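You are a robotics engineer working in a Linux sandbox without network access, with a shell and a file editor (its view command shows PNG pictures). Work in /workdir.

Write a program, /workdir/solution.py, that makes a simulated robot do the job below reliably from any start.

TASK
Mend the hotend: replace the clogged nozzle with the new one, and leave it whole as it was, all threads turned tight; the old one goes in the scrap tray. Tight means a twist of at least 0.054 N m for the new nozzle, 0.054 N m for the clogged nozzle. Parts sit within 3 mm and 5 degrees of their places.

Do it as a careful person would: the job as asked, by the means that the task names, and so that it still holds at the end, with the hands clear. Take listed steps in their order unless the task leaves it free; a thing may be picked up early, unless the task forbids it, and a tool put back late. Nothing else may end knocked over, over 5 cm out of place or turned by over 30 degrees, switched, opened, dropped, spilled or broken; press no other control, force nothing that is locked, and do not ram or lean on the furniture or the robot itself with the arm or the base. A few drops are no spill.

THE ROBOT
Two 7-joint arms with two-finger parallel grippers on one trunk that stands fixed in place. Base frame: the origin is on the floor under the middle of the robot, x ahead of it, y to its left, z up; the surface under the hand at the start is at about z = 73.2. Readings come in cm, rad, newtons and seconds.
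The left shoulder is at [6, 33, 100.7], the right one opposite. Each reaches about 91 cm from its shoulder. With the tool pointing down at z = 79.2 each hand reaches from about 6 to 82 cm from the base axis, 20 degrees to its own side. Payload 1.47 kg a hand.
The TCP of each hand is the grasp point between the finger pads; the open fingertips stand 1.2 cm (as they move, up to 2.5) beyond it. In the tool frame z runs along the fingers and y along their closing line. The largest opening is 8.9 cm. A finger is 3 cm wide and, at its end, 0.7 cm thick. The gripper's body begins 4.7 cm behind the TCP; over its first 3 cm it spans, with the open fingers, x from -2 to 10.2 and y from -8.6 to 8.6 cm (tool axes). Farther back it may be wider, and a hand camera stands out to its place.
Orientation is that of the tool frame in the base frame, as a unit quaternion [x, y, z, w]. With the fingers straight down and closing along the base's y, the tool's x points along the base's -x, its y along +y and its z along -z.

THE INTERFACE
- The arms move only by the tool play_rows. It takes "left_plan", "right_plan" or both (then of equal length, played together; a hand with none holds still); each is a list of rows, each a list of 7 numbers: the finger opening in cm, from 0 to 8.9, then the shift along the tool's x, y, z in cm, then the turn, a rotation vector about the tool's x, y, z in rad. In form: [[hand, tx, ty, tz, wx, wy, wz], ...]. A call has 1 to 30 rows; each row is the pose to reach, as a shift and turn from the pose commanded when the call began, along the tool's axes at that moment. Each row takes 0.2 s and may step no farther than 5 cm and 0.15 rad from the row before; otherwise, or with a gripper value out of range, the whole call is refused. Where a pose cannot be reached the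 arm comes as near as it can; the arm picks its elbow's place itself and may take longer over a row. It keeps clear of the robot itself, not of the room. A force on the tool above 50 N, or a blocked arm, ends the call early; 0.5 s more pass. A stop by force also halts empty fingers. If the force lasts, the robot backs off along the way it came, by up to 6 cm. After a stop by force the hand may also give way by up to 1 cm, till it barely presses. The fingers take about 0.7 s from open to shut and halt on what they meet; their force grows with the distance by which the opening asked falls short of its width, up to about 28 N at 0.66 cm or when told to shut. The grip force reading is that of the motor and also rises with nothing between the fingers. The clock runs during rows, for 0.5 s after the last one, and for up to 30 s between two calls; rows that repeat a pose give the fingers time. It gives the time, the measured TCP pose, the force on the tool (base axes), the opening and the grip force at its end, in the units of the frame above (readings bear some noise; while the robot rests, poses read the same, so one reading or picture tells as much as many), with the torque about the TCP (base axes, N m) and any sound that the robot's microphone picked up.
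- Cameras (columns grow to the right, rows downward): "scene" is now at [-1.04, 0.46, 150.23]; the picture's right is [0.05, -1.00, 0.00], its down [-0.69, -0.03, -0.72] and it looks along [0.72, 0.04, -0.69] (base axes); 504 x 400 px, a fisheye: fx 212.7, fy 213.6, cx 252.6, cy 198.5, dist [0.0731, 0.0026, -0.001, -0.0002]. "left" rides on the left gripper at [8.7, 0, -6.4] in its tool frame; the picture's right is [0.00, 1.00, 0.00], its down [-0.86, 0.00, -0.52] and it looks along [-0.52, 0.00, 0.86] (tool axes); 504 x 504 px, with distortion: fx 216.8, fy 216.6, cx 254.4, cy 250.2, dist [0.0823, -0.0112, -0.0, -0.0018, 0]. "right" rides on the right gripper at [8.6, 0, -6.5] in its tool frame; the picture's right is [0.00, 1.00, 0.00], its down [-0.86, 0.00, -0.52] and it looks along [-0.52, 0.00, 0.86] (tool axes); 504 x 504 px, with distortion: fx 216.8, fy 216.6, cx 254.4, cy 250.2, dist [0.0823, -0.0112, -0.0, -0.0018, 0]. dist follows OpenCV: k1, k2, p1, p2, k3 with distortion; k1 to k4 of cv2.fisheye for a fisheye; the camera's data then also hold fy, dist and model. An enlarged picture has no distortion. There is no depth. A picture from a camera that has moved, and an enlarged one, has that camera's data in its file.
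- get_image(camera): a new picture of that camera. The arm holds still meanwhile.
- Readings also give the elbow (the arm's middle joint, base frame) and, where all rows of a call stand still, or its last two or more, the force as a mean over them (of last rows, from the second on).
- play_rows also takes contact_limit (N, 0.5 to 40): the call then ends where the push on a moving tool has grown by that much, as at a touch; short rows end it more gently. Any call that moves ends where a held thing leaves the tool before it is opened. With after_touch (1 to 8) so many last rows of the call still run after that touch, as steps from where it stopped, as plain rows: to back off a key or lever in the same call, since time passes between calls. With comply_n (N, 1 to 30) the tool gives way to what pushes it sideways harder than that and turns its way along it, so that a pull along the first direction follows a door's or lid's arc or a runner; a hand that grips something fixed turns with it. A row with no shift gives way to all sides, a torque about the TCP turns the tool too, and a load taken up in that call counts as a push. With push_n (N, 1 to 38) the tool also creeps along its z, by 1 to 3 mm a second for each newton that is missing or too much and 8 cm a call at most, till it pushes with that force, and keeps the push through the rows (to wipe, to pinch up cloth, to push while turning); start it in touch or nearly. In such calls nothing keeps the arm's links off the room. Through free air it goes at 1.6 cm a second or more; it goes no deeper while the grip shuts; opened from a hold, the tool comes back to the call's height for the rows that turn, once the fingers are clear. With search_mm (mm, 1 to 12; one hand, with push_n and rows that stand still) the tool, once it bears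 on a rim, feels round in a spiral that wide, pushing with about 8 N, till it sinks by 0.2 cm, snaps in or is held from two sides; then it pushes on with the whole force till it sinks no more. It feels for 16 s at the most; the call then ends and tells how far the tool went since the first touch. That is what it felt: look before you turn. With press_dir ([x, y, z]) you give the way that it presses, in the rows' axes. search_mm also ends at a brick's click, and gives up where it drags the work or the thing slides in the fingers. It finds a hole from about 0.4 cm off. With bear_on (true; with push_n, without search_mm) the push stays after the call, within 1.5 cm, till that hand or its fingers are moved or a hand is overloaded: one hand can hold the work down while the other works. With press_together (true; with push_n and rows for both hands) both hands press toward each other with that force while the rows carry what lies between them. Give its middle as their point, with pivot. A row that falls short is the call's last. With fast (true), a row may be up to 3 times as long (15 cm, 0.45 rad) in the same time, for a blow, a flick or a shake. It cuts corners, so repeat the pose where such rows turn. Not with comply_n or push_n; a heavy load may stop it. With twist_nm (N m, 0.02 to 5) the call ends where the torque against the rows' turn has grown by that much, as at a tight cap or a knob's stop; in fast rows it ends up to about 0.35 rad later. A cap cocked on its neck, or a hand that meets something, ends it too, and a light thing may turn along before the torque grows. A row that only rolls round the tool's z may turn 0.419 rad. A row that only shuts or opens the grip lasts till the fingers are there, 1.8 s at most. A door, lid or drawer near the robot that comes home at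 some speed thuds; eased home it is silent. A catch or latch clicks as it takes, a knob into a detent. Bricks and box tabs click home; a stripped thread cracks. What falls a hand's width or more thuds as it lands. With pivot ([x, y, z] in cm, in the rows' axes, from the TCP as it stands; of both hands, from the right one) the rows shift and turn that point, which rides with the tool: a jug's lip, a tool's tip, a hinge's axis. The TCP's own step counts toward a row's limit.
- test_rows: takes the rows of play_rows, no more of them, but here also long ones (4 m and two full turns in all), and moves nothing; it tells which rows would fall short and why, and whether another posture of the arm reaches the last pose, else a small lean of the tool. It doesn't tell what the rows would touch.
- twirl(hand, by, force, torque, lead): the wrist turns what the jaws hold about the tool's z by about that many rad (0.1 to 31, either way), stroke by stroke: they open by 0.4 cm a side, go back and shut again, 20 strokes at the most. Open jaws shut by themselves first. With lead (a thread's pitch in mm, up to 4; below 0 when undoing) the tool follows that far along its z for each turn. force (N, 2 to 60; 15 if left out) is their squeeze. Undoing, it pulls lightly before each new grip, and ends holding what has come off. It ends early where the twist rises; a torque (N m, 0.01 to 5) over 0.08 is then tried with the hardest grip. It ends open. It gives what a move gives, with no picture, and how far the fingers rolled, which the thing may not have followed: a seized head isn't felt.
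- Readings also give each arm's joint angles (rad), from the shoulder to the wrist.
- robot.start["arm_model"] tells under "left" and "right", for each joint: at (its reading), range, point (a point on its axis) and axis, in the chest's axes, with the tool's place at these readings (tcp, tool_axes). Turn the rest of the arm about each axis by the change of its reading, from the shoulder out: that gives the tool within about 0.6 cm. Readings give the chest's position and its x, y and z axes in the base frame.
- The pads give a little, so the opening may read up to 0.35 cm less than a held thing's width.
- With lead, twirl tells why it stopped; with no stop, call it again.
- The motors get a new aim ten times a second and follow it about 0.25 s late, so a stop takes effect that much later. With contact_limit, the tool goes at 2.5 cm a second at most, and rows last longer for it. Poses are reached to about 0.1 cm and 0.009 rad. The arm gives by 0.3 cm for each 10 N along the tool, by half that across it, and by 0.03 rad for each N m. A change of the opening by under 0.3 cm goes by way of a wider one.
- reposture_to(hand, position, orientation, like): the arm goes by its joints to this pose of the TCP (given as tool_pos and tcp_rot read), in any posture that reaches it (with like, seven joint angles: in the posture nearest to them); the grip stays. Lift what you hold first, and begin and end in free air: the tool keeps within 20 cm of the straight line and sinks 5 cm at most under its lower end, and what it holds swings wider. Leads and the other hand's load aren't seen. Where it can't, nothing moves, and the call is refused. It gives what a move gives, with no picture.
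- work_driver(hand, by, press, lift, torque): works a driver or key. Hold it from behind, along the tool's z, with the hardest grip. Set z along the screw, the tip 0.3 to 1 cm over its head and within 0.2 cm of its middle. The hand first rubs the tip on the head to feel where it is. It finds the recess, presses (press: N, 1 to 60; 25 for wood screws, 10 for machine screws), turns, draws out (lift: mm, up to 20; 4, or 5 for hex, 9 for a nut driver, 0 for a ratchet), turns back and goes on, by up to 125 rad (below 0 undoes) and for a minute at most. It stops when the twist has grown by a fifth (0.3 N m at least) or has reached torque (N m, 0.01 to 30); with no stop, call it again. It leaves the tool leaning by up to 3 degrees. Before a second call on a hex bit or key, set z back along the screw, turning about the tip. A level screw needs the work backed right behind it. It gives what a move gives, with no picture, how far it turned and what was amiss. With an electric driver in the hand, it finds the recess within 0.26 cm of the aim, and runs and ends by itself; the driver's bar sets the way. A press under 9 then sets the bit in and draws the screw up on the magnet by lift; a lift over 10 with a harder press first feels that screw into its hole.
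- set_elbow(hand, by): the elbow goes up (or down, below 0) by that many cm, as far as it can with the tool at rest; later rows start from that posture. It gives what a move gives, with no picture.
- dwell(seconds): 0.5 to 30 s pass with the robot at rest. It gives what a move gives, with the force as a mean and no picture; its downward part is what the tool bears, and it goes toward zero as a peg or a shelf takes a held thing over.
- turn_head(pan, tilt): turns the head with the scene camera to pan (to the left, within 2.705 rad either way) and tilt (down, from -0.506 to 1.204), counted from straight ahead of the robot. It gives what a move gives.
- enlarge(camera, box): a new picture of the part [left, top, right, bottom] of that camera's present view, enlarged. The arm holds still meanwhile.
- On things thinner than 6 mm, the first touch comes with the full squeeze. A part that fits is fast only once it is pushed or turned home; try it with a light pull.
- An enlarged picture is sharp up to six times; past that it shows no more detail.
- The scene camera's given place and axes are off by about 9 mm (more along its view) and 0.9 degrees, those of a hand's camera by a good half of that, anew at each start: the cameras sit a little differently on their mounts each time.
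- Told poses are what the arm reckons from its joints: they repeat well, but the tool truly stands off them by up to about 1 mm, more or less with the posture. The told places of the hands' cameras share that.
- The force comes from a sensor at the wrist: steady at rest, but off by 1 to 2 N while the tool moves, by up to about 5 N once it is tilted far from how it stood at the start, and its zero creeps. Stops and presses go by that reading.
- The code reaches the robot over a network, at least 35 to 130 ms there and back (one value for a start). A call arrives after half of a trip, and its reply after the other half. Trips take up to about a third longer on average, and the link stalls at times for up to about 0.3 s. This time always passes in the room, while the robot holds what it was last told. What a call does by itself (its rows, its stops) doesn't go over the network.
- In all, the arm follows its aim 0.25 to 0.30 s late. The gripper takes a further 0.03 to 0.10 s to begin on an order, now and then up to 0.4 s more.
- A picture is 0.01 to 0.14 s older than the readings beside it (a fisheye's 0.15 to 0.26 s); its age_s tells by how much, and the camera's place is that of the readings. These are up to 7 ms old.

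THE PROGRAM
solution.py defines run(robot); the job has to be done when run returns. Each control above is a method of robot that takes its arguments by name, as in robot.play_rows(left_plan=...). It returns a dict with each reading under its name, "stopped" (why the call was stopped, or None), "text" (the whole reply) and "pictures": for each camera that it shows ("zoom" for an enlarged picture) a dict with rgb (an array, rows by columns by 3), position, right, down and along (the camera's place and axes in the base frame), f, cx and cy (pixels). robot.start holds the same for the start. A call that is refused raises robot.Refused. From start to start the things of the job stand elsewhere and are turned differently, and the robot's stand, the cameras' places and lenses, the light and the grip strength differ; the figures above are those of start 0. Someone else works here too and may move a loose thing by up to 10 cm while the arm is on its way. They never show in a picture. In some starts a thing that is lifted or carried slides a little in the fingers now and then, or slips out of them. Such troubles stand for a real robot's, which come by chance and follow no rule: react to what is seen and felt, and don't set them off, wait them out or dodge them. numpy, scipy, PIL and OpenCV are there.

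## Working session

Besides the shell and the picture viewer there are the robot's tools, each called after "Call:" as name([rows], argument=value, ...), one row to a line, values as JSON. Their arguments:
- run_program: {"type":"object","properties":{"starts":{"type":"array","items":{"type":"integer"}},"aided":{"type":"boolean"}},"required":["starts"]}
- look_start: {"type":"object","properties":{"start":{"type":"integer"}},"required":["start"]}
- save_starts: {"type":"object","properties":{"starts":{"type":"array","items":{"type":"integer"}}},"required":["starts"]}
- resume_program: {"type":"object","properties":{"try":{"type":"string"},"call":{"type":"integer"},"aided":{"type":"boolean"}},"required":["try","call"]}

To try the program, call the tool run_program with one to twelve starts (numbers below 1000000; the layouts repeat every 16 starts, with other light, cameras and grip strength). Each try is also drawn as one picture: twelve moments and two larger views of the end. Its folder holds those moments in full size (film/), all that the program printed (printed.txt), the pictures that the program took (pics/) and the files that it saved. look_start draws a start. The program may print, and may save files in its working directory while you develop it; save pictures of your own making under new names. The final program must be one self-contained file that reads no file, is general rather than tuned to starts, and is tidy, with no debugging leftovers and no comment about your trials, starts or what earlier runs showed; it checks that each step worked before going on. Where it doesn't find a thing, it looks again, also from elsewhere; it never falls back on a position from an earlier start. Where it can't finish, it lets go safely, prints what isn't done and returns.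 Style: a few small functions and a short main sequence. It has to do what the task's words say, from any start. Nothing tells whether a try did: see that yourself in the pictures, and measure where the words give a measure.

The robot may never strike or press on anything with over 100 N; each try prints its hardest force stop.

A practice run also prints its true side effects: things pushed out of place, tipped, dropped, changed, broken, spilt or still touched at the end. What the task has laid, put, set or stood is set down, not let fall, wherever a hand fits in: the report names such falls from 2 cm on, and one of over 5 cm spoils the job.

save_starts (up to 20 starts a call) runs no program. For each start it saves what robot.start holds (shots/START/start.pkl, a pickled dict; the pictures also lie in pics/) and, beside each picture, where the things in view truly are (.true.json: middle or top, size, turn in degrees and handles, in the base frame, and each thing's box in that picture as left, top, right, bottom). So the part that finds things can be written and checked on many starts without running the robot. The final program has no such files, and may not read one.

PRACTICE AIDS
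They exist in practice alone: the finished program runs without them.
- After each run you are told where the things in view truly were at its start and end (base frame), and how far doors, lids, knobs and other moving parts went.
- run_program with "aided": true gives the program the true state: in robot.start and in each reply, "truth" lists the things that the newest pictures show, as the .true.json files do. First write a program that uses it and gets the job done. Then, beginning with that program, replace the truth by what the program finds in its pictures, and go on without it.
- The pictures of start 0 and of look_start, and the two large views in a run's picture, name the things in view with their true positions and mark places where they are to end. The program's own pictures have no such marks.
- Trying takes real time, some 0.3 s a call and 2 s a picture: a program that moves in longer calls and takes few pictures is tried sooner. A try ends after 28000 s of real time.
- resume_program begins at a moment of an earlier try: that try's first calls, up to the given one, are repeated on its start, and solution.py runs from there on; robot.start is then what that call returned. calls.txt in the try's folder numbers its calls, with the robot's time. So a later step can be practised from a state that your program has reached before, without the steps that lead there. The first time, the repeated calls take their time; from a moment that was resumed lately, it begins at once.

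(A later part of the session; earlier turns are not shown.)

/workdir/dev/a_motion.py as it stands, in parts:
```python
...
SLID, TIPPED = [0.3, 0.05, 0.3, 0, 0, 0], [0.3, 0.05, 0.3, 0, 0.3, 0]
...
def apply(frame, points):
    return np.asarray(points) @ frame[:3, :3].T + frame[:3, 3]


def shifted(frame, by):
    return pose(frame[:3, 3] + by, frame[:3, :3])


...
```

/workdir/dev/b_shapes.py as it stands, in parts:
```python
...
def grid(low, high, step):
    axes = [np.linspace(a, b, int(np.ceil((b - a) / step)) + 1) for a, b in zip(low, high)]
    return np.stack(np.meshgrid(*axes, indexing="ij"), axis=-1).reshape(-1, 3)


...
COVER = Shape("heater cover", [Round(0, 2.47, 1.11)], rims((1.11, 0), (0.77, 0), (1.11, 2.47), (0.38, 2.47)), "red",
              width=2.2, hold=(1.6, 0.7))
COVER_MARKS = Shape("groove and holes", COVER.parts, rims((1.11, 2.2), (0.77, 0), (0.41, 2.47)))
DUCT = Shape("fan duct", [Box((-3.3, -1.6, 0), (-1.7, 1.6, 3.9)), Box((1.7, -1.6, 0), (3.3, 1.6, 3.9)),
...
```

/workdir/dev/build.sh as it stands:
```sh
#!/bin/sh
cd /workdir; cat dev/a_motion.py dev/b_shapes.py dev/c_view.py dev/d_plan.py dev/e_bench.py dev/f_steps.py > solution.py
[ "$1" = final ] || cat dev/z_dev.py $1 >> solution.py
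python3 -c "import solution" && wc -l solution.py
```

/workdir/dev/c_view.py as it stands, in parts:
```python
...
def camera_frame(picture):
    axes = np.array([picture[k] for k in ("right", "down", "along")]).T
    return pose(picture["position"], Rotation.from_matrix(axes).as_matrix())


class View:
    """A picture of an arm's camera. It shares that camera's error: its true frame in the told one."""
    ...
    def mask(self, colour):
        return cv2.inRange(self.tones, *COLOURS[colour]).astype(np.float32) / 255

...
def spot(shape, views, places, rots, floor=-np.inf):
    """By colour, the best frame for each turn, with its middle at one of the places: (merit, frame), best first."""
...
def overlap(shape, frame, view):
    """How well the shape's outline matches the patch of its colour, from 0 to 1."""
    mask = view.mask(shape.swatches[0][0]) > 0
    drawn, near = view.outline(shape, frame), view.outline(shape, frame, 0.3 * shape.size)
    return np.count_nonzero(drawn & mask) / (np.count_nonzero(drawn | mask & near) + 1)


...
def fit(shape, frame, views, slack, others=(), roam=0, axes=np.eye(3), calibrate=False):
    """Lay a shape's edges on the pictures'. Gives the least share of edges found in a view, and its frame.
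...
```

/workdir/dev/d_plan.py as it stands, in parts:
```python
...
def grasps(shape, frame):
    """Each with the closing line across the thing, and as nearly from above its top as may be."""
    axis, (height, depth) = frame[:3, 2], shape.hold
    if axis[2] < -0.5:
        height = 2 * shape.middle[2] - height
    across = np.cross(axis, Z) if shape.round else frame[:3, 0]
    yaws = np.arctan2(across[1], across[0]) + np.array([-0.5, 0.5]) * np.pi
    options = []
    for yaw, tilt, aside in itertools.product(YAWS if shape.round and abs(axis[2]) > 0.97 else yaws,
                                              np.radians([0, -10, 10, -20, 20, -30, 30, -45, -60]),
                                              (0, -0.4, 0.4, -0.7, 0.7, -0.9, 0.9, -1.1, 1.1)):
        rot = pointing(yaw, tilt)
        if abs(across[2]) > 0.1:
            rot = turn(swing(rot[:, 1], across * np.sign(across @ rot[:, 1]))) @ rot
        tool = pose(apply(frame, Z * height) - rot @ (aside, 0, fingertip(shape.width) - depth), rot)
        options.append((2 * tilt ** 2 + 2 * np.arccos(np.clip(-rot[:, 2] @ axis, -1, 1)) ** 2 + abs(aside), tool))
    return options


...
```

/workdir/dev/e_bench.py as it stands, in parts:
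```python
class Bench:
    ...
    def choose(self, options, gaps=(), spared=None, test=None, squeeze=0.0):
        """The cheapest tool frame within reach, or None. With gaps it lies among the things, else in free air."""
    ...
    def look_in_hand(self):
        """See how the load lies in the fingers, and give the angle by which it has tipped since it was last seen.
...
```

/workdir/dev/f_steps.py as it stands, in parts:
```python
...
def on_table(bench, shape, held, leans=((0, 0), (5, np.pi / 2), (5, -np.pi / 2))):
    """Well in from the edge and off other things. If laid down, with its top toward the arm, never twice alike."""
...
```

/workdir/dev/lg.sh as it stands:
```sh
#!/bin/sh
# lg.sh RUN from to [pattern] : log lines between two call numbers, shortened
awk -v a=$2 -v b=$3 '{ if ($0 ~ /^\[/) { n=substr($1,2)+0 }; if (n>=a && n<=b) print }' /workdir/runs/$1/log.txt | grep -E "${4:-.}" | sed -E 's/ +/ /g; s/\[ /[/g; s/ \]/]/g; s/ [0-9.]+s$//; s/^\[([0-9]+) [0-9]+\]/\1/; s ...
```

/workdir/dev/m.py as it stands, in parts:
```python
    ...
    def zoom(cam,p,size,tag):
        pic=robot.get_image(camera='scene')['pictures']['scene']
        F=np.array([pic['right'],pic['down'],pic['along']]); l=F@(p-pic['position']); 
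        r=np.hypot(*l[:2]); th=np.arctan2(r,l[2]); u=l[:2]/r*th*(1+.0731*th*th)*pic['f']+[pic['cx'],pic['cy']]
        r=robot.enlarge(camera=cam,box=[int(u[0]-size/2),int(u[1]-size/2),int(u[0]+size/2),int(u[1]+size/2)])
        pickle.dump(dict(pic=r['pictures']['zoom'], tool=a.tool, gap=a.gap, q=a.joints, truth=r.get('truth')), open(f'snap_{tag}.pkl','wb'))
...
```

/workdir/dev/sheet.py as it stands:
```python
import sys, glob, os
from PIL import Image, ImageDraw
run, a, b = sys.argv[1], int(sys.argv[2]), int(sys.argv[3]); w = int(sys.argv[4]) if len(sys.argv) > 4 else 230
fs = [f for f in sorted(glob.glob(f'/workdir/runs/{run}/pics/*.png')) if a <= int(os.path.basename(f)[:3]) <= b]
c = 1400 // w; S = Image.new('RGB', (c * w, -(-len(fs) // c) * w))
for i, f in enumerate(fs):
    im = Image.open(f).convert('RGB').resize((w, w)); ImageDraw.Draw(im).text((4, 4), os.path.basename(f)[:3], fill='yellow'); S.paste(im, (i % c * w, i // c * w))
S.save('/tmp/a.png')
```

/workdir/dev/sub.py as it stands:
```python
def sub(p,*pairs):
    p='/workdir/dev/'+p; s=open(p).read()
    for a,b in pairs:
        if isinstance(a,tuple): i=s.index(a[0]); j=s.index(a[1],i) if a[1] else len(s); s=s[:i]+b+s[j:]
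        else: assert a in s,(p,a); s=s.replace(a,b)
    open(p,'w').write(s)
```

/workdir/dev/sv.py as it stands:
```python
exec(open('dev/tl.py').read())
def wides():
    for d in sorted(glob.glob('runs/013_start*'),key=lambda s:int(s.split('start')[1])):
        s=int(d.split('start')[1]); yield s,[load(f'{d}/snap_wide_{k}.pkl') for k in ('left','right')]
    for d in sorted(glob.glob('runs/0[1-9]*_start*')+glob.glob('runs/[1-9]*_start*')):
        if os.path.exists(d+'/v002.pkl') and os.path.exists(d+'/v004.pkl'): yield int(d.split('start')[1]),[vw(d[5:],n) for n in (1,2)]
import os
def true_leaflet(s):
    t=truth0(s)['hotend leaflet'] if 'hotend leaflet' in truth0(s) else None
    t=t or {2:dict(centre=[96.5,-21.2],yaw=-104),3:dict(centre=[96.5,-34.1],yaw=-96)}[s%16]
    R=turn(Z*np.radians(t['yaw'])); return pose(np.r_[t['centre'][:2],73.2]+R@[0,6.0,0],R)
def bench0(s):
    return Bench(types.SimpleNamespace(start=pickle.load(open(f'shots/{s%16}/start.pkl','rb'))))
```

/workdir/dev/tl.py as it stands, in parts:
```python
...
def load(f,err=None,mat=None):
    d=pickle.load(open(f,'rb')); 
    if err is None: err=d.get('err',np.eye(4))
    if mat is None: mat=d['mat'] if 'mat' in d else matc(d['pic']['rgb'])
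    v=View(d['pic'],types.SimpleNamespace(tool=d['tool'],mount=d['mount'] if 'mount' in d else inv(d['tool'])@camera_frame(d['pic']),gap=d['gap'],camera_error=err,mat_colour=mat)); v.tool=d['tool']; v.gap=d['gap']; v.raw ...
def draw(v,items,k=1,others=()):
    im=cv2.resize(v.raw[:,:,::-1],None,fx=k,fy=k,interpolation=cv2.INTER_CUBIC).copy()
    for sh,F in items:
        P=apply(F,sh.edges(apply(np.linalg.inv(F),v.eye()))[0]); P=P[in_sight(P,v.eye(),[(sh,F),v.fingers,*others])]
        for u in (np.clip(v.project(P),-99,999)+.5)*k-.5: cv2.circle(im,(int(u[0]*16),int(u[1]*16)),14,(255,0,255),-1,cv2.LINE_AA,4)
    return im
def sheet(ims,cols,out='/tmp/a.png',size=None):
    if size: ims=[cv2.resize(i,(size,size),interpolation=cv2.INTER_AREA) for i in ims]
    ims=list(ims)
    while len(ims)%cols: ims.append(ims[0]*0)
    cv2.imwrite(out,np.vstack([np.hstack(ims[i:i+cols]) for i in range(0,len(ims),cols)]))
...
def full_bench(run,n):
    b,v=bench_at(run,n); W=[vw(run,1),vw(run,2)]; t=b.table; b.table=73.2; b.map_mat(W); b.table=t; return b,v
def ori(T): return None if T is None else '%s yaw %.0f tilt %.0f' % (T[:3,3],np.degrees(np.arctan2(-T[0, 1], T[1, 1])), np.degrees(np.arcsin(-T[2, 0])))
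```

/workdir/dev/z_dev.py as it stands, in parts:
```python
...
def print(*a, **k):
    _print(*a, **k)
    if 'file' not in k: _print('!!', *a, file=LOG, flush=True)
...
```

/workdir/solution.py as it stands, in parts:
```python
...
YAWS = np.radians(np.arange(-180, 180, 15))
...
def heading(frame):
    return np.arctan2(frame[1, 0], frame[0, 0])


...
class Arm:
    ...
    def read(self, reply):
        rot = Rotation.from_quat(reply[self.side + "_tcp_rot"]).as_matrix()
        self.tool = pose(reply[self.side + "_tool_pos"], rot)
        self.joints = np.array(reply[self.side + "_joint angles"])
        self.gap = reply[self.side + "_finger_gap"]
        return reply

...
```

View /tmp/a.png

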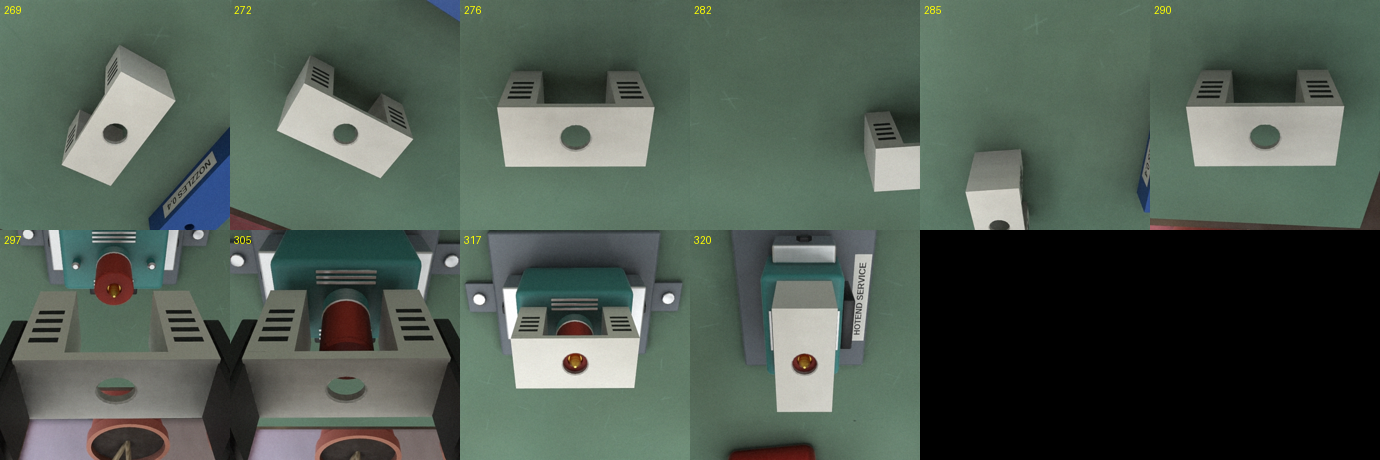

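```bash
cd /workdir; python3 - <<'E'
exec(open('dev/sub.py').read())
sub('d_plan.py',
("""    options = []
    for yaw, tilt, aside in itertools.product(YAWS if shape.round and abs(axis[2]) > 0.97 else yaws,
                                              np.radians([0, -10, 10, -20, 20, -30, 30, -45, -60]),
""", """    if shape.round and abs(axis[2]) > 0.97:
        yaws = heading(frame) + COVER_FLATS if shape is COVER else YAWS
    options = []
    for yaw, tilt, aside in itertools.product(yaws, np.radians([0, -10, 10, -20, 20, -30, 30, -45, -60]),
"""))
sub('b_shapes.py', ("COVER_MARKS = ", "COVER_FLATS = np.radians(np.arange(15, 360, 30))\nCOVER_MARKS = "))
E
sed -n '/^def grasps/,/^def squared/p' dev/d_plan.py; python3 dev/places.py; dev/build.sh final; awk 'length>120' solution.py
```

```text
def grasps(shape, frame):
    """Each with the closing line across the thing, and as nearly from above its top as may be."""
    axis, (height, depth) = frame[:3, 2], shape.hold
    if axis[2] < -0.5:
        height = 2 * shape.middle[2] - height
    across = np.cross(axis, Z) if shape.round else frame[:3, 0]
    yaws = np.arctan2(across[1], across[0]) + np.array([-0.5, 0.5]) * np.pi
    if shape.round and abs(axis[2]) > 0.97:
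        yaws = heading(frame) + COVER_FLATS if shape is COVER else YAWS
    options = []
    for yaw, tilt, aside in itertools.product(yaws, np.radians([0, -10, 10, -20, 20, -30, 30, -45, -60]),
                                              (0, -0.4, 0.4, -0.7, 0.7, -0.9, 0.9, -1.1, 1.1)):
        rot = pointing(yaw, tilt)
        if abs(across[2]) > 0.1:
            rot = turn(swing(rot[:, 1], across * np.sign(across @ rot[:, 1]))) @ rot
        tool = pose(apply(frame, Z * height) - rot @ (aside, 0, fingertip(shape.width) - depth), rot)
        options.append((2 * tilt ** 2 + 2 * np.arccos(np.clip(-rot[:, 2] @ axis, -1, 1)) ** 2 + abs(aside), tool))
    return options


def squared(shape, held):
0 | [43.  6.] edge 11 free 8 room 4.7 | [59.  8.] edge 9 free 6 room 2.0
1 | [43. 11.] edge 12 free 8 room 4.6 | [52. 13.] edge 10 free 6 room 1.0
2 | [ 64. -32.] edge 12 free 8 room 4.6 | [ 62. -15.] edge 10 free 6 room 1.9
3 | [ 63. -41.] edge 12 free 8 room 4.7 | [ 62. -27.] edge 11 free 5 room 1.9
4 | [44. 12.] edge 10 free 8 room 4.6 | [48. -5.] edge 19 free 6 room 2.5
5 | [43. 11.] edge 12 free 8 room 4.7 | [67. 13.] edge 10 free 6 room 4.4
6 | [43. 11.] edge 12 free 8 room 4.7 | [52. 14.] edge 9 free 6 room 1.4
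7 | [43. 11.] edge 12 free 8 room 4.0 | [49.  7.] edge 16 free 4 room 1.0
8 | [40.  6.] edge 12 free 8 room 2.7 | [60.  8.] edge 10 free 5 room 3.2
9 | [43. 11.] edge 11 free 8 room 4.7 | [69. 12.] edge 10 free 6 room 3.8
10 | [43. 11.] edge 11 free 8 room 4.7 | [63. 13.] edge 9 free 6 room 3.4
11 | [38. 11.] edge 12 free 8 room 4.7 | [48. 13.] edge 10 free 5 room 2.0
12 | [43. 11.] edge 12 free 8 room 4.6 | [59. 14.] edge 9 free 6 room 3.7
13 | [43. 11.] edge 12 free 8 room 4.7 | [69. 12.] edge 11 free 6 room 3.9
14 | [72. 14.] edge 10 free 8 room 4.8 | [60. 13.] edge 11 free 6 room 2.0
15 | [43. 11.] edge 11 free 8 room 4.7 | [57. 13.] edge 9 free 5 room 3.3
1190 solution.py
```

Call:
run_program(starts=[240,241,242,243,244,245,246,247])

```text
start 240: the program ran to its end; ended at 639 s after 255 calls; force stops 0; side effects: none; picture: runs/048_start240/film.png
truly, at the start (base frame, cm): new nozzle middle [47.7, -7.2, 73.9], turned 66.0 degrees; heater cover middle [59.0, -2.5, 81.0], turned -180.0 degrees; fan duct middle [59.0, -2.5, 80.8], turned -180.0 degrees; clogged nozzle middle [59.0, -2.5, 81.2], turned 180.0 degrees; scrap top [74.3, -1.4, 73.6], turned -148.0 degrees; hotend leaflet middle [65.7, -33.2, 86.5], turned -178.0 degrees
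truly, at the end (base frame, cm): new nozzle middle [59.0, -2.5, 81.2], turned 85.0 degrees; heater cover middle [59.0, -2.5, 81.0], turned -180.0 degrees; fan duct middle [59.0, -2.5, 80.8], turned -180.0 degrees; clogged nozzle middle [72.9, -0.2, 74.3], turned 28.0 degrees; scrap top [74.3, -1.4, 73.6], turned -148.0 degrees; scrap tray middle [74.3, -1.4, 74.6], turned -148.0 degrees; hotend leaflet middle [65.7, -33.2, 86.5], turned -178.0 degrees; terminal plug middle [98.2, -3.3, 75.0], turned 180.0 degrees
The hotend is mended.

start 241: the program ran to its end; ended at 638 s after 259 calls; force stops 0; side effects: none; picture: runs/048_start241/film.png
truly, at the start (base frame, cm): new nozzle middle [47.6, -9.0, 74.9], turned -52.0 degrees; heater cover middle [59.0, 2.5, 81.0], turned -180.0 degrees; fan duct middle [59.0, 2.5, 80.8], turned -180.0 degrees; scrap top [72.0, 11.0, 73.6], turned 163.0 degrees; hotend leaflet middle [62.6, -28.6, 86.5], turned 171.0 degrees; scrap tray middle [72.0, 11.0, 74.6], turned 163.0 degrees
truly, at the end (base frame, cm): new nozzle middle [59.0, 2.5, 81.2], turned -50.0 degrees; heater cover middle [59.0, 2.5, 81.0], turned 180.0 degrees; fan duct middle [59.0, 2.5, 80.8], turned 180.0 degrees; clogged nozzle middle [73.1, 11.7, 75.3], turned -121.0 degrees; scrap top [72.0, 11.0, 73.6], turned 163.0 degrees; scrap tray middle [72.0, 11.0, 74.6], turned 163.0 degrees; hotend leaflet middle [62.6, -28.6, 86.5], turned 171.0 degrees
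The hotend is mended.

start 242: the program ran to its end; ended at 690 s after 297 calls; force stops 0; side effects: none; picture: runs/048_start242/film.png
truly, at the start (base frame, cm): new nozzle middle [79.4, -21.3, 74.9], turned -131.0 degrees; heater cover middle [72.5, -16.0, 81.0], turned -90.0 degrees; fan duct middle [72.5, -16.0, 80.8], turned -90.0 degrees; scrap top [63.0, 2.6, 73.6], turned -78.0 degrees; scrap tray middle [63.0, 2.6, 74.6], turned -78.0 degrees
truly, at the end (base frame, cm): new nozzle middle [72.5, -16.0, 81.2], turned -127.0 degrees; heater cover middle [72.5, -16.0, 81.0], turned -88.0 degrees; fan duct middle [72.5, -16.0, 80.8], turned -89.0 degrees; clogged nozzle middle [64.2, 2.2, 75.3], turned -61.0 degrees; scrap top [63.0, 2.6, 73.6], turned -78.0 degrees; hotend leaflet middle [96.5, -21.2, 86.5], turned -104.0 degrees; scrap tray middle [63.0, 2.6, 74.6], turned -78.0 degrees
Setback: the fingers missed the heater cover.
The hotend is mended.

start 243: the program ran to its end; ended at 622 s after 270 calls; force stops 0; side effects: none; picture: runs/048_start243/film.png
truly, at the start (base frame, cm): new nozzle middle [79.9, -35.2, 74.9], turned 117.0 degrees; heater cover middle [72.5, -26.0, 81.0], turned -90.0 degrees; fan duct middle [72.5, -26.0, 80.8], turned -90.0 degrees; scrap top [66.3, -3.8, 73.6], turned -81.0 degrees; scrap tray middle [66.3, -3.8, 74.6], turned -81.0 degrees; flat fuse middle [68.3, 16.0, 75.0], turned 0.0 degrees; flat fuse middle [68.3, 22.0, 75.0], turned 0.0 degrees; terminal plug middle [73.3, 13.2, 75.0], turned -90.0 degrees; terminal plug middle [73.3, 19.0, 74.9], turned -90.0 degrees; terminal plug middle [73.3, 24.8, 74.9], turned -90.0 degrees;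 fan bridge middle [79.1, 19.0, 75.8], turned -90.0 degrees
truly, at the end (base frame, cm): new nozzle middle [72.5, -26.0, 81.2], turned 124.0 degrees; heater cover middle [72.5, -26.0, 81.0], turned -90.0 degrees; fan duct middle [72.5, -26.0, 80.8], turned -90.0 degrees; clogged nozzle middle [67.3, -4.5, 75.3], turned 33.0 degrees; scrap top [66.4, -3.8, 73.6], turned -81.0 degrees; hotend leaflet middle [96.5, -34.1, 86.5], turned -96.0 degrees; scrap tray middle [66.4, -3.8, 74.6], turned -81.0 degrees
The hotend is mended.

start 244: the program ran to its end; ended at 653 s after 250 calls; force stops 0; side effects: none; picture: runs/048_start244/film.png
truly, at the start (base frame, cm): new nozzle middle [38.7, 3.7, 75.3], turned 101.0 degrees; heater cover middle [59.0, 2.5, 81.0], turned -180.0 degrees; fan duct middle [59.0, 2.5, 80.8], turned -180.0 degrees; clogged nozzle middle [59.0, 2.5, 81.2], turned -180.0 degrees; scrap top [74.9, 11.1, 73.6], turned -179.0 degrees; hotend leaflet middle [69.5, -26.6, 86.5], turned -173.0 degrees; scrap tray middle [74.9, 11.1, 74.6], turned -179.0 degrees
truly, at the end (base frame, cm): new nozzle middle [59.0, 2.5, 81.2], turned 102.0 degrees; heater cover middle [59.0, 2.5, 81.0], turned 179.0 degrees; fan duct middle [59.0, 2.5, 80.8], turned -180.0 degrees; clogged nozzle middle [74.0, 10.1, 75.3], turned 179.0 degrees; scrap top [74.9, 11.1, 73.6], turned -179.0 degrees; scrap tray middle [74.9, 11.1, 74.6], turned -179.0 degrees; hotend leaflet middle [69.5, -26.6, 86.5], turned -173.0 degrees
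The hotend is mended.

start 245: the program ran to its end; ended at 643 s after 251 calls; force stops 0; side effects: none; picture: runs/048_start245/film.png
truly, at the start (base frame, cm): new nozzle middle [46.5, -8.6, 74.9], turned 13.0 degrees; heater cover middle [59.0, 2.5, 81.0], turned -180.0 degrees; fan duct middle [59.0, 2.5, 80.8], turned -180.0 degrees; scrap top [75.3, 0.1, 73.6], turned -162.0 degrees; hotend leaflet middle [57.5, -26.2, 86.5], turned 170.0 degrees
truly, at the end (base frame, cm): new nozzle middle [59.0, 2.5, 81.2], turned 20.0 degrees; heater cover middle [59.0, 2.5, 81.0], turned -179.0 degrees; fan duct middle [59.0, 2.5, 80.8], turned -180.0 degrees; clogged nozzle middle [73.8, 1.2, 74.3], turned -153.0 degrees; scrap top [75.3, 0.1, 73.6], turned -162.0 degrees; scrap tray middle [75.3, 0.1, 74.6], turned -162.0 degrees; hotend leaflet middle [57.5, -26.2, 86.5], turned 170.0 degrees
The hotend is mended.

start 246: the program ran to its end; ended at 657 s after 291 calls; force stops 0; side effects: none; picture: runs/048_start246/film.png
truly, at the start (base frame, cm): new nozzle middle [47.6, 0.3, 74.9], turned 148.0 degrees; heater cover middle [59.0, 2.5, 81.0], turned -180.0 degrees; fan duct middle [59.0, 2.5, 80.8], turned -180.0 degrees; clogged nozzle middle [59.0, 2.5, 81.2], turned -180.0 degrees; scrap top [66.1, 12.2, 73.6], turned 158.0 degrees; hotend leaflet middle [72.4, -19.6, 86.5], turned -176.0 degrees; scrap tray middle [66.1, 12.2, 74.6], turned 158.0 degrees
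truly, at the end (base frame, cm): new nozzle middle [59.0, 2.5, 81.2], turned 150.0 degrees; heater cover middle [59.0, 2.5, 81.0], turned -180.0 degrees; fan duct middle [59.0, 2.5, 80.8], turned 180.0 degrees; clogged nozzle middle [67.3, 12.9, 75.3], turned -123.0 degrees; scrap top [66.2, 12.2, 73.6], turned 158.0 degrees; scrap tray middle [66.2, 12.2, 74.6], turned 158.0 degrees; hotend leaflet middle [72.4, -19.6, 86.5], turned -176.0 degrees
The hotend is mended.

start 247: the program ran to its end; ended at 141 s after 79 calls; force stops 0; side effects: none; picture: runs/048_start247/film.png
truly, at the start (base frame, cm): new nozzle middle [53.2, 14.9, 74.9], turned -121.0 degrees; fan duct middle [59.0, 2.5, 80.8], turned -180.0 degrees; scrap top [72.3, 10.3, 73.6], turned -147.0 degrees; hotend leaflet middle [63.7, -18.7, 86.5], turned -176.0 degrees
truly, at the end (base frame, cm): new nozzle middle [53.2, 14.9, 74.9], turned -121.0 degrees; heater cover middle [35.0, 16.0, 74.4], turned 180.0 degrees; fan duct middle [43.0, 11.0, 75.1], turned 180.0 degrees; clogged nozzle middle [59.0, 2.5, 81.2], turned -180.0 degrees; scrap top [72.3, 10.3, 73.6], turned -147.0 degrees; scrap tray middle [72.3, 10.3, 74.6], turned -147.0 degrees; hotend leaflet middle [63.7, -18.7, 86.5], turned -176.0 degrees
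Setback: there is no room for the hand within its reach.
Stopped: there is no room for the hand within its reach. Not done: take off the heater cover; put the clogged nozzle in the scrap tray; screw in the new nozzle; refit the heater cover; refit the fan duct.
```

```bash
cd /workdir; sed -n 58,80p runs/048_start247/calls.txt | tr '\n' ';'; python3 dev/sheet.py 048_start247 55 330 280; python3 - <<'E'
import json,glob,os,numpy as np
np.set_printoptions(suppress=True,precision=2)
for f in sorted(glob.glob('/workdir/runs/048_start247/pics/*zoom.json')):
    n=int(os.path.basename(f)[:3])
    if n>=55:
        d=json.load(open(f)); print(n, np.array(d['position']), np.array(d['along']))
E
dev/build.sh
```

```text
58 90.3 s enlarge;59 100.2 s reposture_to;60 101.3 s dwell;61 101.4 s enlarge;62 104.1 s reposture_to;63 105.2 s dwell;64 105.3 s enlarge;65 115.2 s play_rows;66 116.4 s reposture_to;67 117.5 s dwell;68 117.5 s enlarge;69 120.8 s play_rows;70 122.0 s play_rows;71 123.4 s play_rows;72 126.1 s play_rows;73 128.3 s reposture_to;74 129.4 s dwell;75 129.5 s enlarge;76 135.1 s play_rows;77 136.6 s play_rows;78 138.4 s play_rows;79 141.0 s reposture_to;58 [43.02 19.59 89.52] [-0.01 -0.51 -0.86]
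68 [43.04 21.59 92.66] [-0.   -0.52 -0.85]
72 [53.62 10.96 92.69] [-0.52 -0.   -0.85]
76 [67.46  2.47 95.09] [-0.52 -0.   -0.85]
79 [58.99 10.98 95.08] [-0.   -0.52 -0.86]
84 [61.22 10.82 95.78] [-0.14 -0.5  -0.86]
93 [37.32 24.25 89.09] [-0.14 -0.5  -0.86]
1263 solution.py
```

View /tmp/a.png

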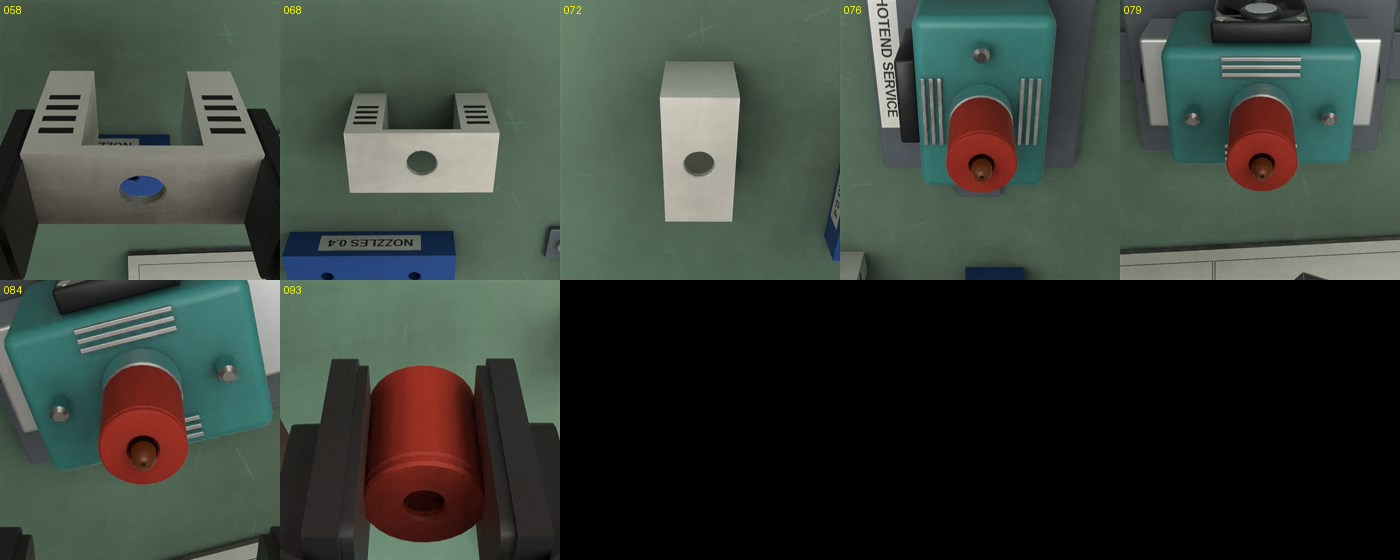

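Call:
resume_program(try="048_start247", call=0, aided=true)

```text
refused: call: 1 to 79 in that try
```

Call:
run_program(starts=[247], aided=true)

```text
start 247: the program ran to its end; ended at 620 s after 248 calls; force stops 0; side effects: none; picture: runs/049_start247/film.png
truly, at the start (base frame, cm): new nozzle middle [53.2, 14.9, 74.9], turned -121.0 degrees; fan duct middle [59.0, 2.5, 80.8], turned -180.0 degrees; scrap top [72.3, 10.3, 73.6], turned -147.0 degrees; hotend leaflet middle [63.7, -18.7, 86.5], turned -176.0 degrees
truly, at the end (base frame, cm): new nozzle middle [59.0, 2.5, 81.2], turned -120.0 degrees; heater cover middle [59.0, 2.5, 81.0], turned -180.0 degrees; fan duct middle [59.0, 2.5, 80.8], turned -180.0 degrees; clogged nozzle middle [72.0, 9.1, 75.3], turned -93.0 degrees; scrap top [72.3, 10.3, 73.6], turned -147.0 degrees; hotend leaflet middle [63.7, -18.7, 86.5], turned -176.0 degrees; scrap tray middle [72.3, 10.3, 74.6], turned -147.0 degrees
The hotend is mended.
```

```bash
cd /workdir; dev/lg.sh 049_start247 58 82 | cut -c1-200; cat runs/048_start247/pics/093_zoom.json; cat > /tmp/t.py <<'E'
exec(open('dev/sv.py').read())
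import re
run='049_start247'; L=open(f'runs/{run}/log.txt').read()
n=int(re.search(r'hand heater cover v \[(\d+)\]',L)[1])
b,v=full_bench(run,n); name,starts,ns,F,m=pickle.load(open(f'runs/{run}/f{n:03d}.pkl','rb'))
held=inv(v.tool)@starts[0]; print(held)
pic=json.load(open('runs/048_start247/pics/093_zoom.json')); pic['rgb']=cv2.imread('runs/048_start247/pics/093_zoom.png')[:,:,::-1].copy()
tool=camera_frame(pic)@inv(v.d['mount']); print(ori(tool))
w=View(pic,types.SimpleNamespace(tool=tool,mount=v.d['mount'],gap=2.15,camera_error=v.d['err'],mat_colour=v.d['mat'])); w.raw=pic['rgb']
b.arm.tool=tool; b.arm.look=lambda *a:w; b.load=COVER; b.held=b.grasped=held
t=time.time(); print('tipped',b.look_in_hand(),time.time()-t); print(b.held)
t=time.time(); print(ori(b.choose(on_table(b,COVER,b.held),(2.2,4),squeeze=.4)),time.time()-t)
print({s.name:f[:3,3] for s,f in b.things.items()})
sheet([draw(w,[(COVER,tool@b.held)])],1)
E
python3 /tmp/t.py
```

```text
61 fit DUCT v [15, 16] merit 0.64 at [43.01 10.97 73.19] axis [0. 0.01 1.] hd -0 shift [0.04 -0. -0.04] err [0.02 -0.01 0.04] 0
61 ===== bring COV on_table
67 fit COV v [17, 18] merit 0.84 at [59. 2.47 79.83]  hd 1 shift [0.01 0. 0.04] err [0. -0.03 0.06] 0
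67 reach COV [59. 2.47 83.23] yaw -75 tilt 0 room 1.00
71 fit COV v [19] merit 0.80 at [58.99 2.48 79.83]  hd 1 shift [-0.01 0.01 0.] err [-0.01 -0.02 0.06] 0
75 carry COV edge 7 top 14 way 28
78 hand COV v [20] merit 0.72 at [35.02 15.9 79.13] axis [-0.01 0.02 1.] hd -0 shift [0.03 -0.08 -0.09] slid [-0.08 0.01 0.09] err [0.01 -0.17 -0.13] 0
78 held [-0.04 0.01 1.88] pitch -1.5 err [-0.01 -0.11 -0.06] 0
{"position": [37.32, 24.25, 89.09], "right": [0.9627, -0.2705, -0.0008], "down": [-0.2312, -0.8244, 0.5167], "along": [-0.1404, -0.4972, -0.8562], "f": 1055.9, "cx": 239.0, "cy": -19.9, "age_s": 0.12}[[-0.26   0.966  0.007 -0.042]
 [ 0.966  0.26   0.     0.   ]
 [-0.002  0.007 -1.     3.451]
 [ 0.     0.     0.     1.   ]]
[34.975 15.927 82.586] yaw -106 tilt -0
tipped 0.9999999999999993 0.6443190574645996
[[-0.142  0.527 -0.838  1.347]
 [ 0.966  0.26  -0.     0.116]
 [ 0.218 -0.809 -0.546  1.959]
 [ 0.     0.     0.     1.   ]]
None 0.018816232681274414
{'hotend': array([58.989,  2.471, 73.234]), 'leaflet': array([ 63.643, -23.721,  73.2  ]), 'other hand': array([ 45.1 , -21.  , 127.99]), 'clogged nozzle': array([58.989,  2.471, 79.434]), 'space behind the leaflet': array([ 63.42 , -23.717,  73.2  ]), 'nozzle holder': array([39.872,  1.278, 73.234]), 'scrap tray': array([71.784, 10.098, 73.234]), 'new nozzle': array([52.576, 14.758, 73.234]), 'fan duct': array([43.012, 10.974, 73.189])}
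```

```bash
cd /workdir; cat >> /tmp/t.py <<'E'
b.held=held
_bf=best_fit; ims=[]
def best_fit(shape,starts,views,slacks,**k):
    for s in starts:
        for sl in slacks:
            for roam in 9,24:
                sh,f=fit(shape,s,views,sl,axes=k['axes'],roam=roam); print(roam,apply(inv(tool),apply(f,COVER.middle)),f[:3,2],'%.2f %.2f'%(sh,overlap(shape,f,w)))
    ims.extend(draw(w,[(COVER,s)]) for s in (starts[0],starts[-2],starts[-1]))
    r=_bf(shape,starts,views,slacks,**k); ims.append(draw(w,[(COVER,r[1])])); return r
b.look_in_hand()
v20=v; ims+= [draw(v20,[(COVER,F)]), (np.dstack([w.mask('red')]*3)*255).astype(np.uint8)]
sheet(ims,3,size=450)
E
python3 /tmp/t.py | tail -24
```

```text
9 [ 0.003 -0.02   2.016] [0.003 0.006 1.   ] 0.14 0.70
24 [-0.156 -0.047  2.125] [0.003 0.006 1.   ] 0.13 0.70
9 [ 0.191 -0.009  1.965] [-0.026 -0.097  0.995] 0.14 0.66
24 [-0.101 -0.031  2.093] [-0.002 -0.012  1.   ] 0.13 0.70
9 [ 0.031 -0.026  2.837] [0.003 0.006 1.   ] 0.09 0.51
24 [-0.004 -0.023  2.607] [0.003 0.006 1.   ] 0.11 0.55
9 [ 0.04  -0.028  2.858] [-0.003 -0.017  1.   ] 0.10 0.51
24 [ 0.018 -0.025  2.587] [0.006 0.017 1.   ] 0.11 0.55
9 [0.07  0.002 3.764] [0.003 0.006 1.   ] 0.21 0.36
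24 [0.084 0.001 3.748] [0.003 0.006 1.   ] 0.21 0.36
9 [ 0.13  -0.001  3.486] [0.026 0.087 0.996] 0.23 0.40
24 [ 0.13  -0.001  3.486] [0.026 0.087 0.996] 0.24 0.40
9 [ 0.116 -0.037  4.566] [0.003 0.006 1.   ] 0.07 0.22
24 [-0.123  0.     3.995] [0.003 0.006 1.   ] 0.21 0.36
9 [ 0.047 -0.035  4.537] [0.019 0.064 0.998] 0.07 0.23
24 [-0.092  0.005  4.179] [-0.021 -0.082  0.996] 0.22 0.32
9 [0.77  0.102 0.902] [-0.225 -0.807  0.546] 0.28 0.88
24 [0.776 0.101 0.895] [-0.225 -0.807  0.546] 0.27 0.88
9 [0.803 0.093 0.908] [-0.221 -0.792  0.569] 0.25 0.88
24 [0.767 0.099 0.9  ] [-0.227 -0.813  0.536] 0.27 0.88
9 [0.434 0.016 1.401] [-0.191 -0.687  0.701] 0.15 0.79
24 [ 0.276 -0.114  1.068] [-0.191 -0.687  0.701] 0.17 0.78
9 [ 0.542 -0.003  1.388] [-0.203 -0.728  0.654] 0.26 0.77
24 [ 0.208 -0.109  1.254] [-0.225 -0.806  0.547] 0.21 0.82
```

View /tmp/a.png

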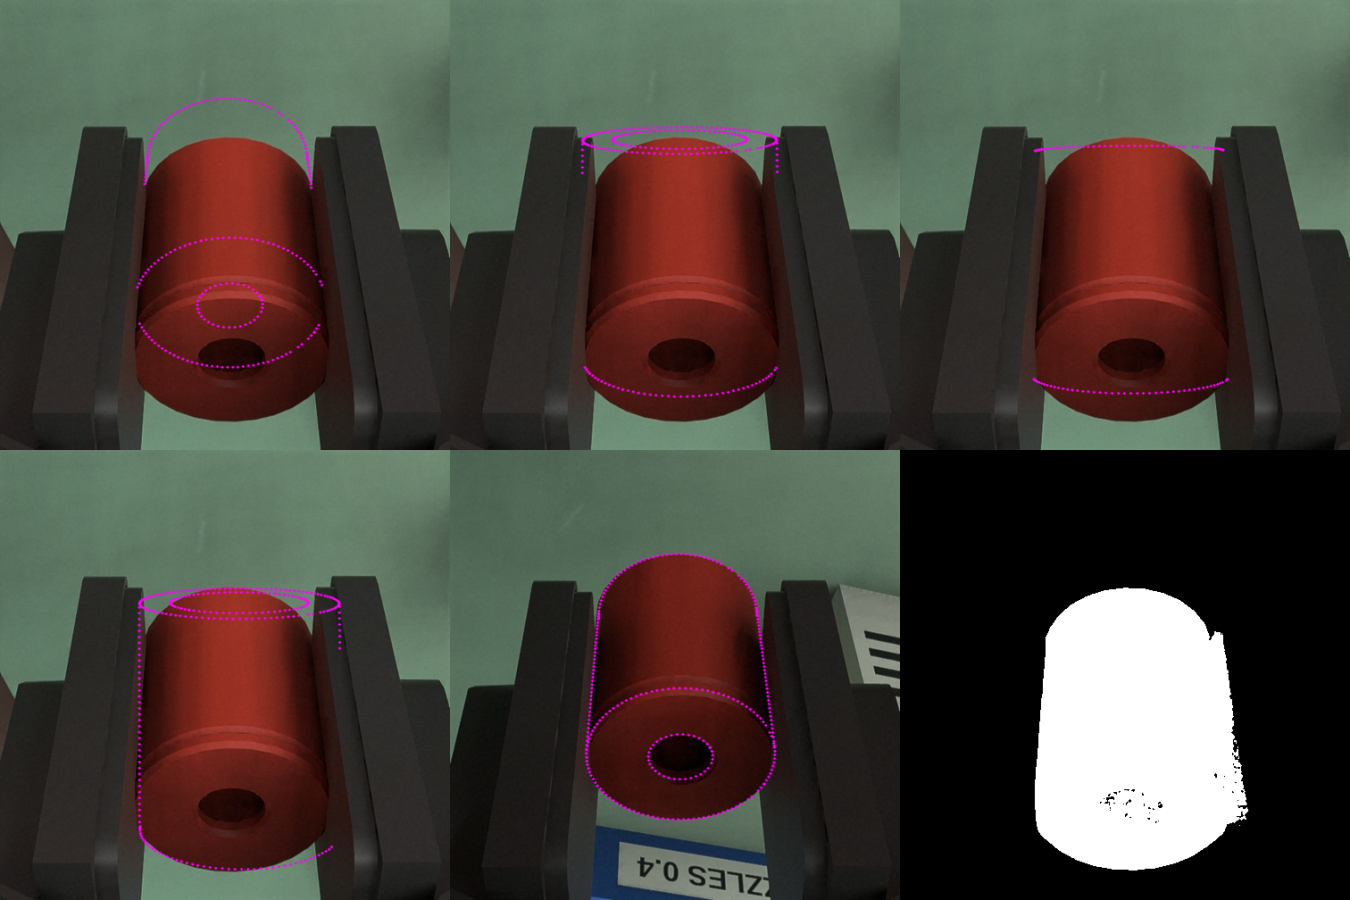

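```bash
cd /workdir; cat >> /tmp/t.py <<'E'
print('----')
for dz in -0.4,-0.8,-1.2:
  for dx in 0,-0.4:
    sh,f=fit(COVER,tool@shifted(held,(dx,0,dz)),[w],SLID,axes=tool[:3,:3],roam=24); print(dx,dz,(inv(tool)@f)[:3,3]-held[:3,3],'%.2f %.2f'%(sh,overlap(COVER,f,w)))
places = apply(tool, grid((-2.5, 0, 0), (2.5, 0, 5), 0.2))
for m,f in spot(COVER,[w],places,(tool@held)[None,:3,:3]): 
    print('spot',m,(inv(tool)@f)[:3,3]-held[:3,3]); sh,f=fit(COVER,f,[w],SLID,axes=tool[:3,:3],roam=24); print((inv(tool)@f)[:3,3]-held[:3,3],'%.2f %.2f'%(sh,overlap(COVER,f,w)))
E
python3 /tmp/t.py | sed -n '/----/,$p'; grep -h " hand " runs/0[2-9]*/log.txt | python3 -c "
import sys,re,numpy as np
for l in sys.stdin:
    s=np.array(re.search(r'slid \[(.*?)\]',l)[1].split(),float); m=float(re.search(r'merit ([\d.]+)',l)[1])
    if np.linalg.norm(s)>0.4 and m>0.35: print(re.sub(r' +',' ',l.split('hand')[1][:24]),m,s,re.sub(r' +',' ',l.split('err')[1][:30]).strip())
" | head -40
```

```text
----
0 -0.4 [-0.083  0.006 -0.665] 0.91 0.93
-0.4 -0.4 [-0.088  0.006 -0.662] 0.91 0.93
0 -0.8 [-0.08   0.006 -0.668] 0.91 0.93
-0.4 -0.8 [-0.085  0.006 -0.664] 0.91 0.93
0 -1.2 [-0.077  0.006 -0.67 ] 0.91 0.93
-0.4 -1.2 [-0.911 -0.125 -1.109] 0.18 0.57
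spot 0.37822352222246625 [ 1.334 -0.    -1.416]
[ 0.873  0.015 -1.298] 0.32 0.85Traceback (most recent call last):
  File "<string>", line 4, in <module>
    s=np.array(re.search(r'slid \[(.*?)\]',l)[1].split(),float); m=float(re.search(r'merit ([\d.]+)',l)[1])
               ~~~~~~~~~~~~~~~~~~~~~~~~~~~~~~^^^
TypeError: 'NoneType' object is not subscriptable
```

```bash
cd /workdir; ls dev runs | head -120; wc -l dev/*.py solution.py
```

```text
dev:
a_motion.py
b_shapes.py
b_view.py
build.sh
c_view.py
d_plan.py
e_bench.py
errs.pkl
f_steps.py
fp.py
lg.sh
lib0.py
m.py
mont.py
mv.py
old_b_view.py
places.py
reg.py
reg2.py
reg3.py
sheet.py
snapm.py
sol_v1.py
sol_v2.py
sol_v3.py
sub.py
sv.py
tl.py
x_drop.py
x_jam.py
x_lay.py
x_lay1.py
x_near.py
x_toss.py
z_dev.py

runs:
002_start1
003_start0
004_start0
005_start3
006_start1
007_start1
008_start1
009_start1
010_start1
011_start1
012_start1
013_start0
013_start10
013_start11
013_start12
013_start14
013_start15
013_start2
013_start24
013_start3
013_start4
013_start7
013_start9
014_start0
014_start10
014_start4
014_start9
015_start0
016_start1
017_start0
017_start2
017_start4
017_start9
018_start0
019_start0
020_start2
021_start0
021_start10
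021_start11
021_start15
021_start3
021_start9
022_start0
022_start10
022_start101
022_start102
022_start103
022_start104
022_start108
022_start109
023_start10
023_start101
023_start102
023_start104
023_start110
023_start111
024_start10
024_start101
024_start104
025_start10
025_start13
025_start2
025_start5
025_start6
025_start8
026_start12
026_start13
026_start14
026_start3
026_start7
026_start8
027_start1
027_start3
027_start4
027_start9
028_start1
028_start12
028_start2
029_start1
029_start2
030_start8
   204 dev/a_motion.py
   178 dev/b_shapes.py
   174 dev/b_view.py
   187 dev/c_view.py
    59 dev/d_plan.py
   213 dev/e_bench.py
   349 dev/f_steps.py
     7 dev/fp.py
    45 dev/lib0.py
    28 dev/m.py
    10 dev/mont.py
    10 dev/mv.py
   174 dev/old_b_view.py
    25 dev/places.py
    18 dev/reg.py
    14 dev/reg2.py
    31 dev/reg3.py
     8 dev/sheet.py
     7 dev/snapm.py
  1101 dev/sol_v1.py
  1173 dev/sol_v2.py
  1188 dev/sol_v3.py
     6 dev/sub.py
    13 dev/sv.py
    63 dev/tl.py
     8 dev/x_drop.py
    28 dev/x_jam.py
    15 dev/x_lay.py
    10 dev/x_lay1.py
    20 dev/x_near.py
    19 dev/x_toss.py
    73 dev/z_dev.py
  1263 solution.py
  6721 total
```

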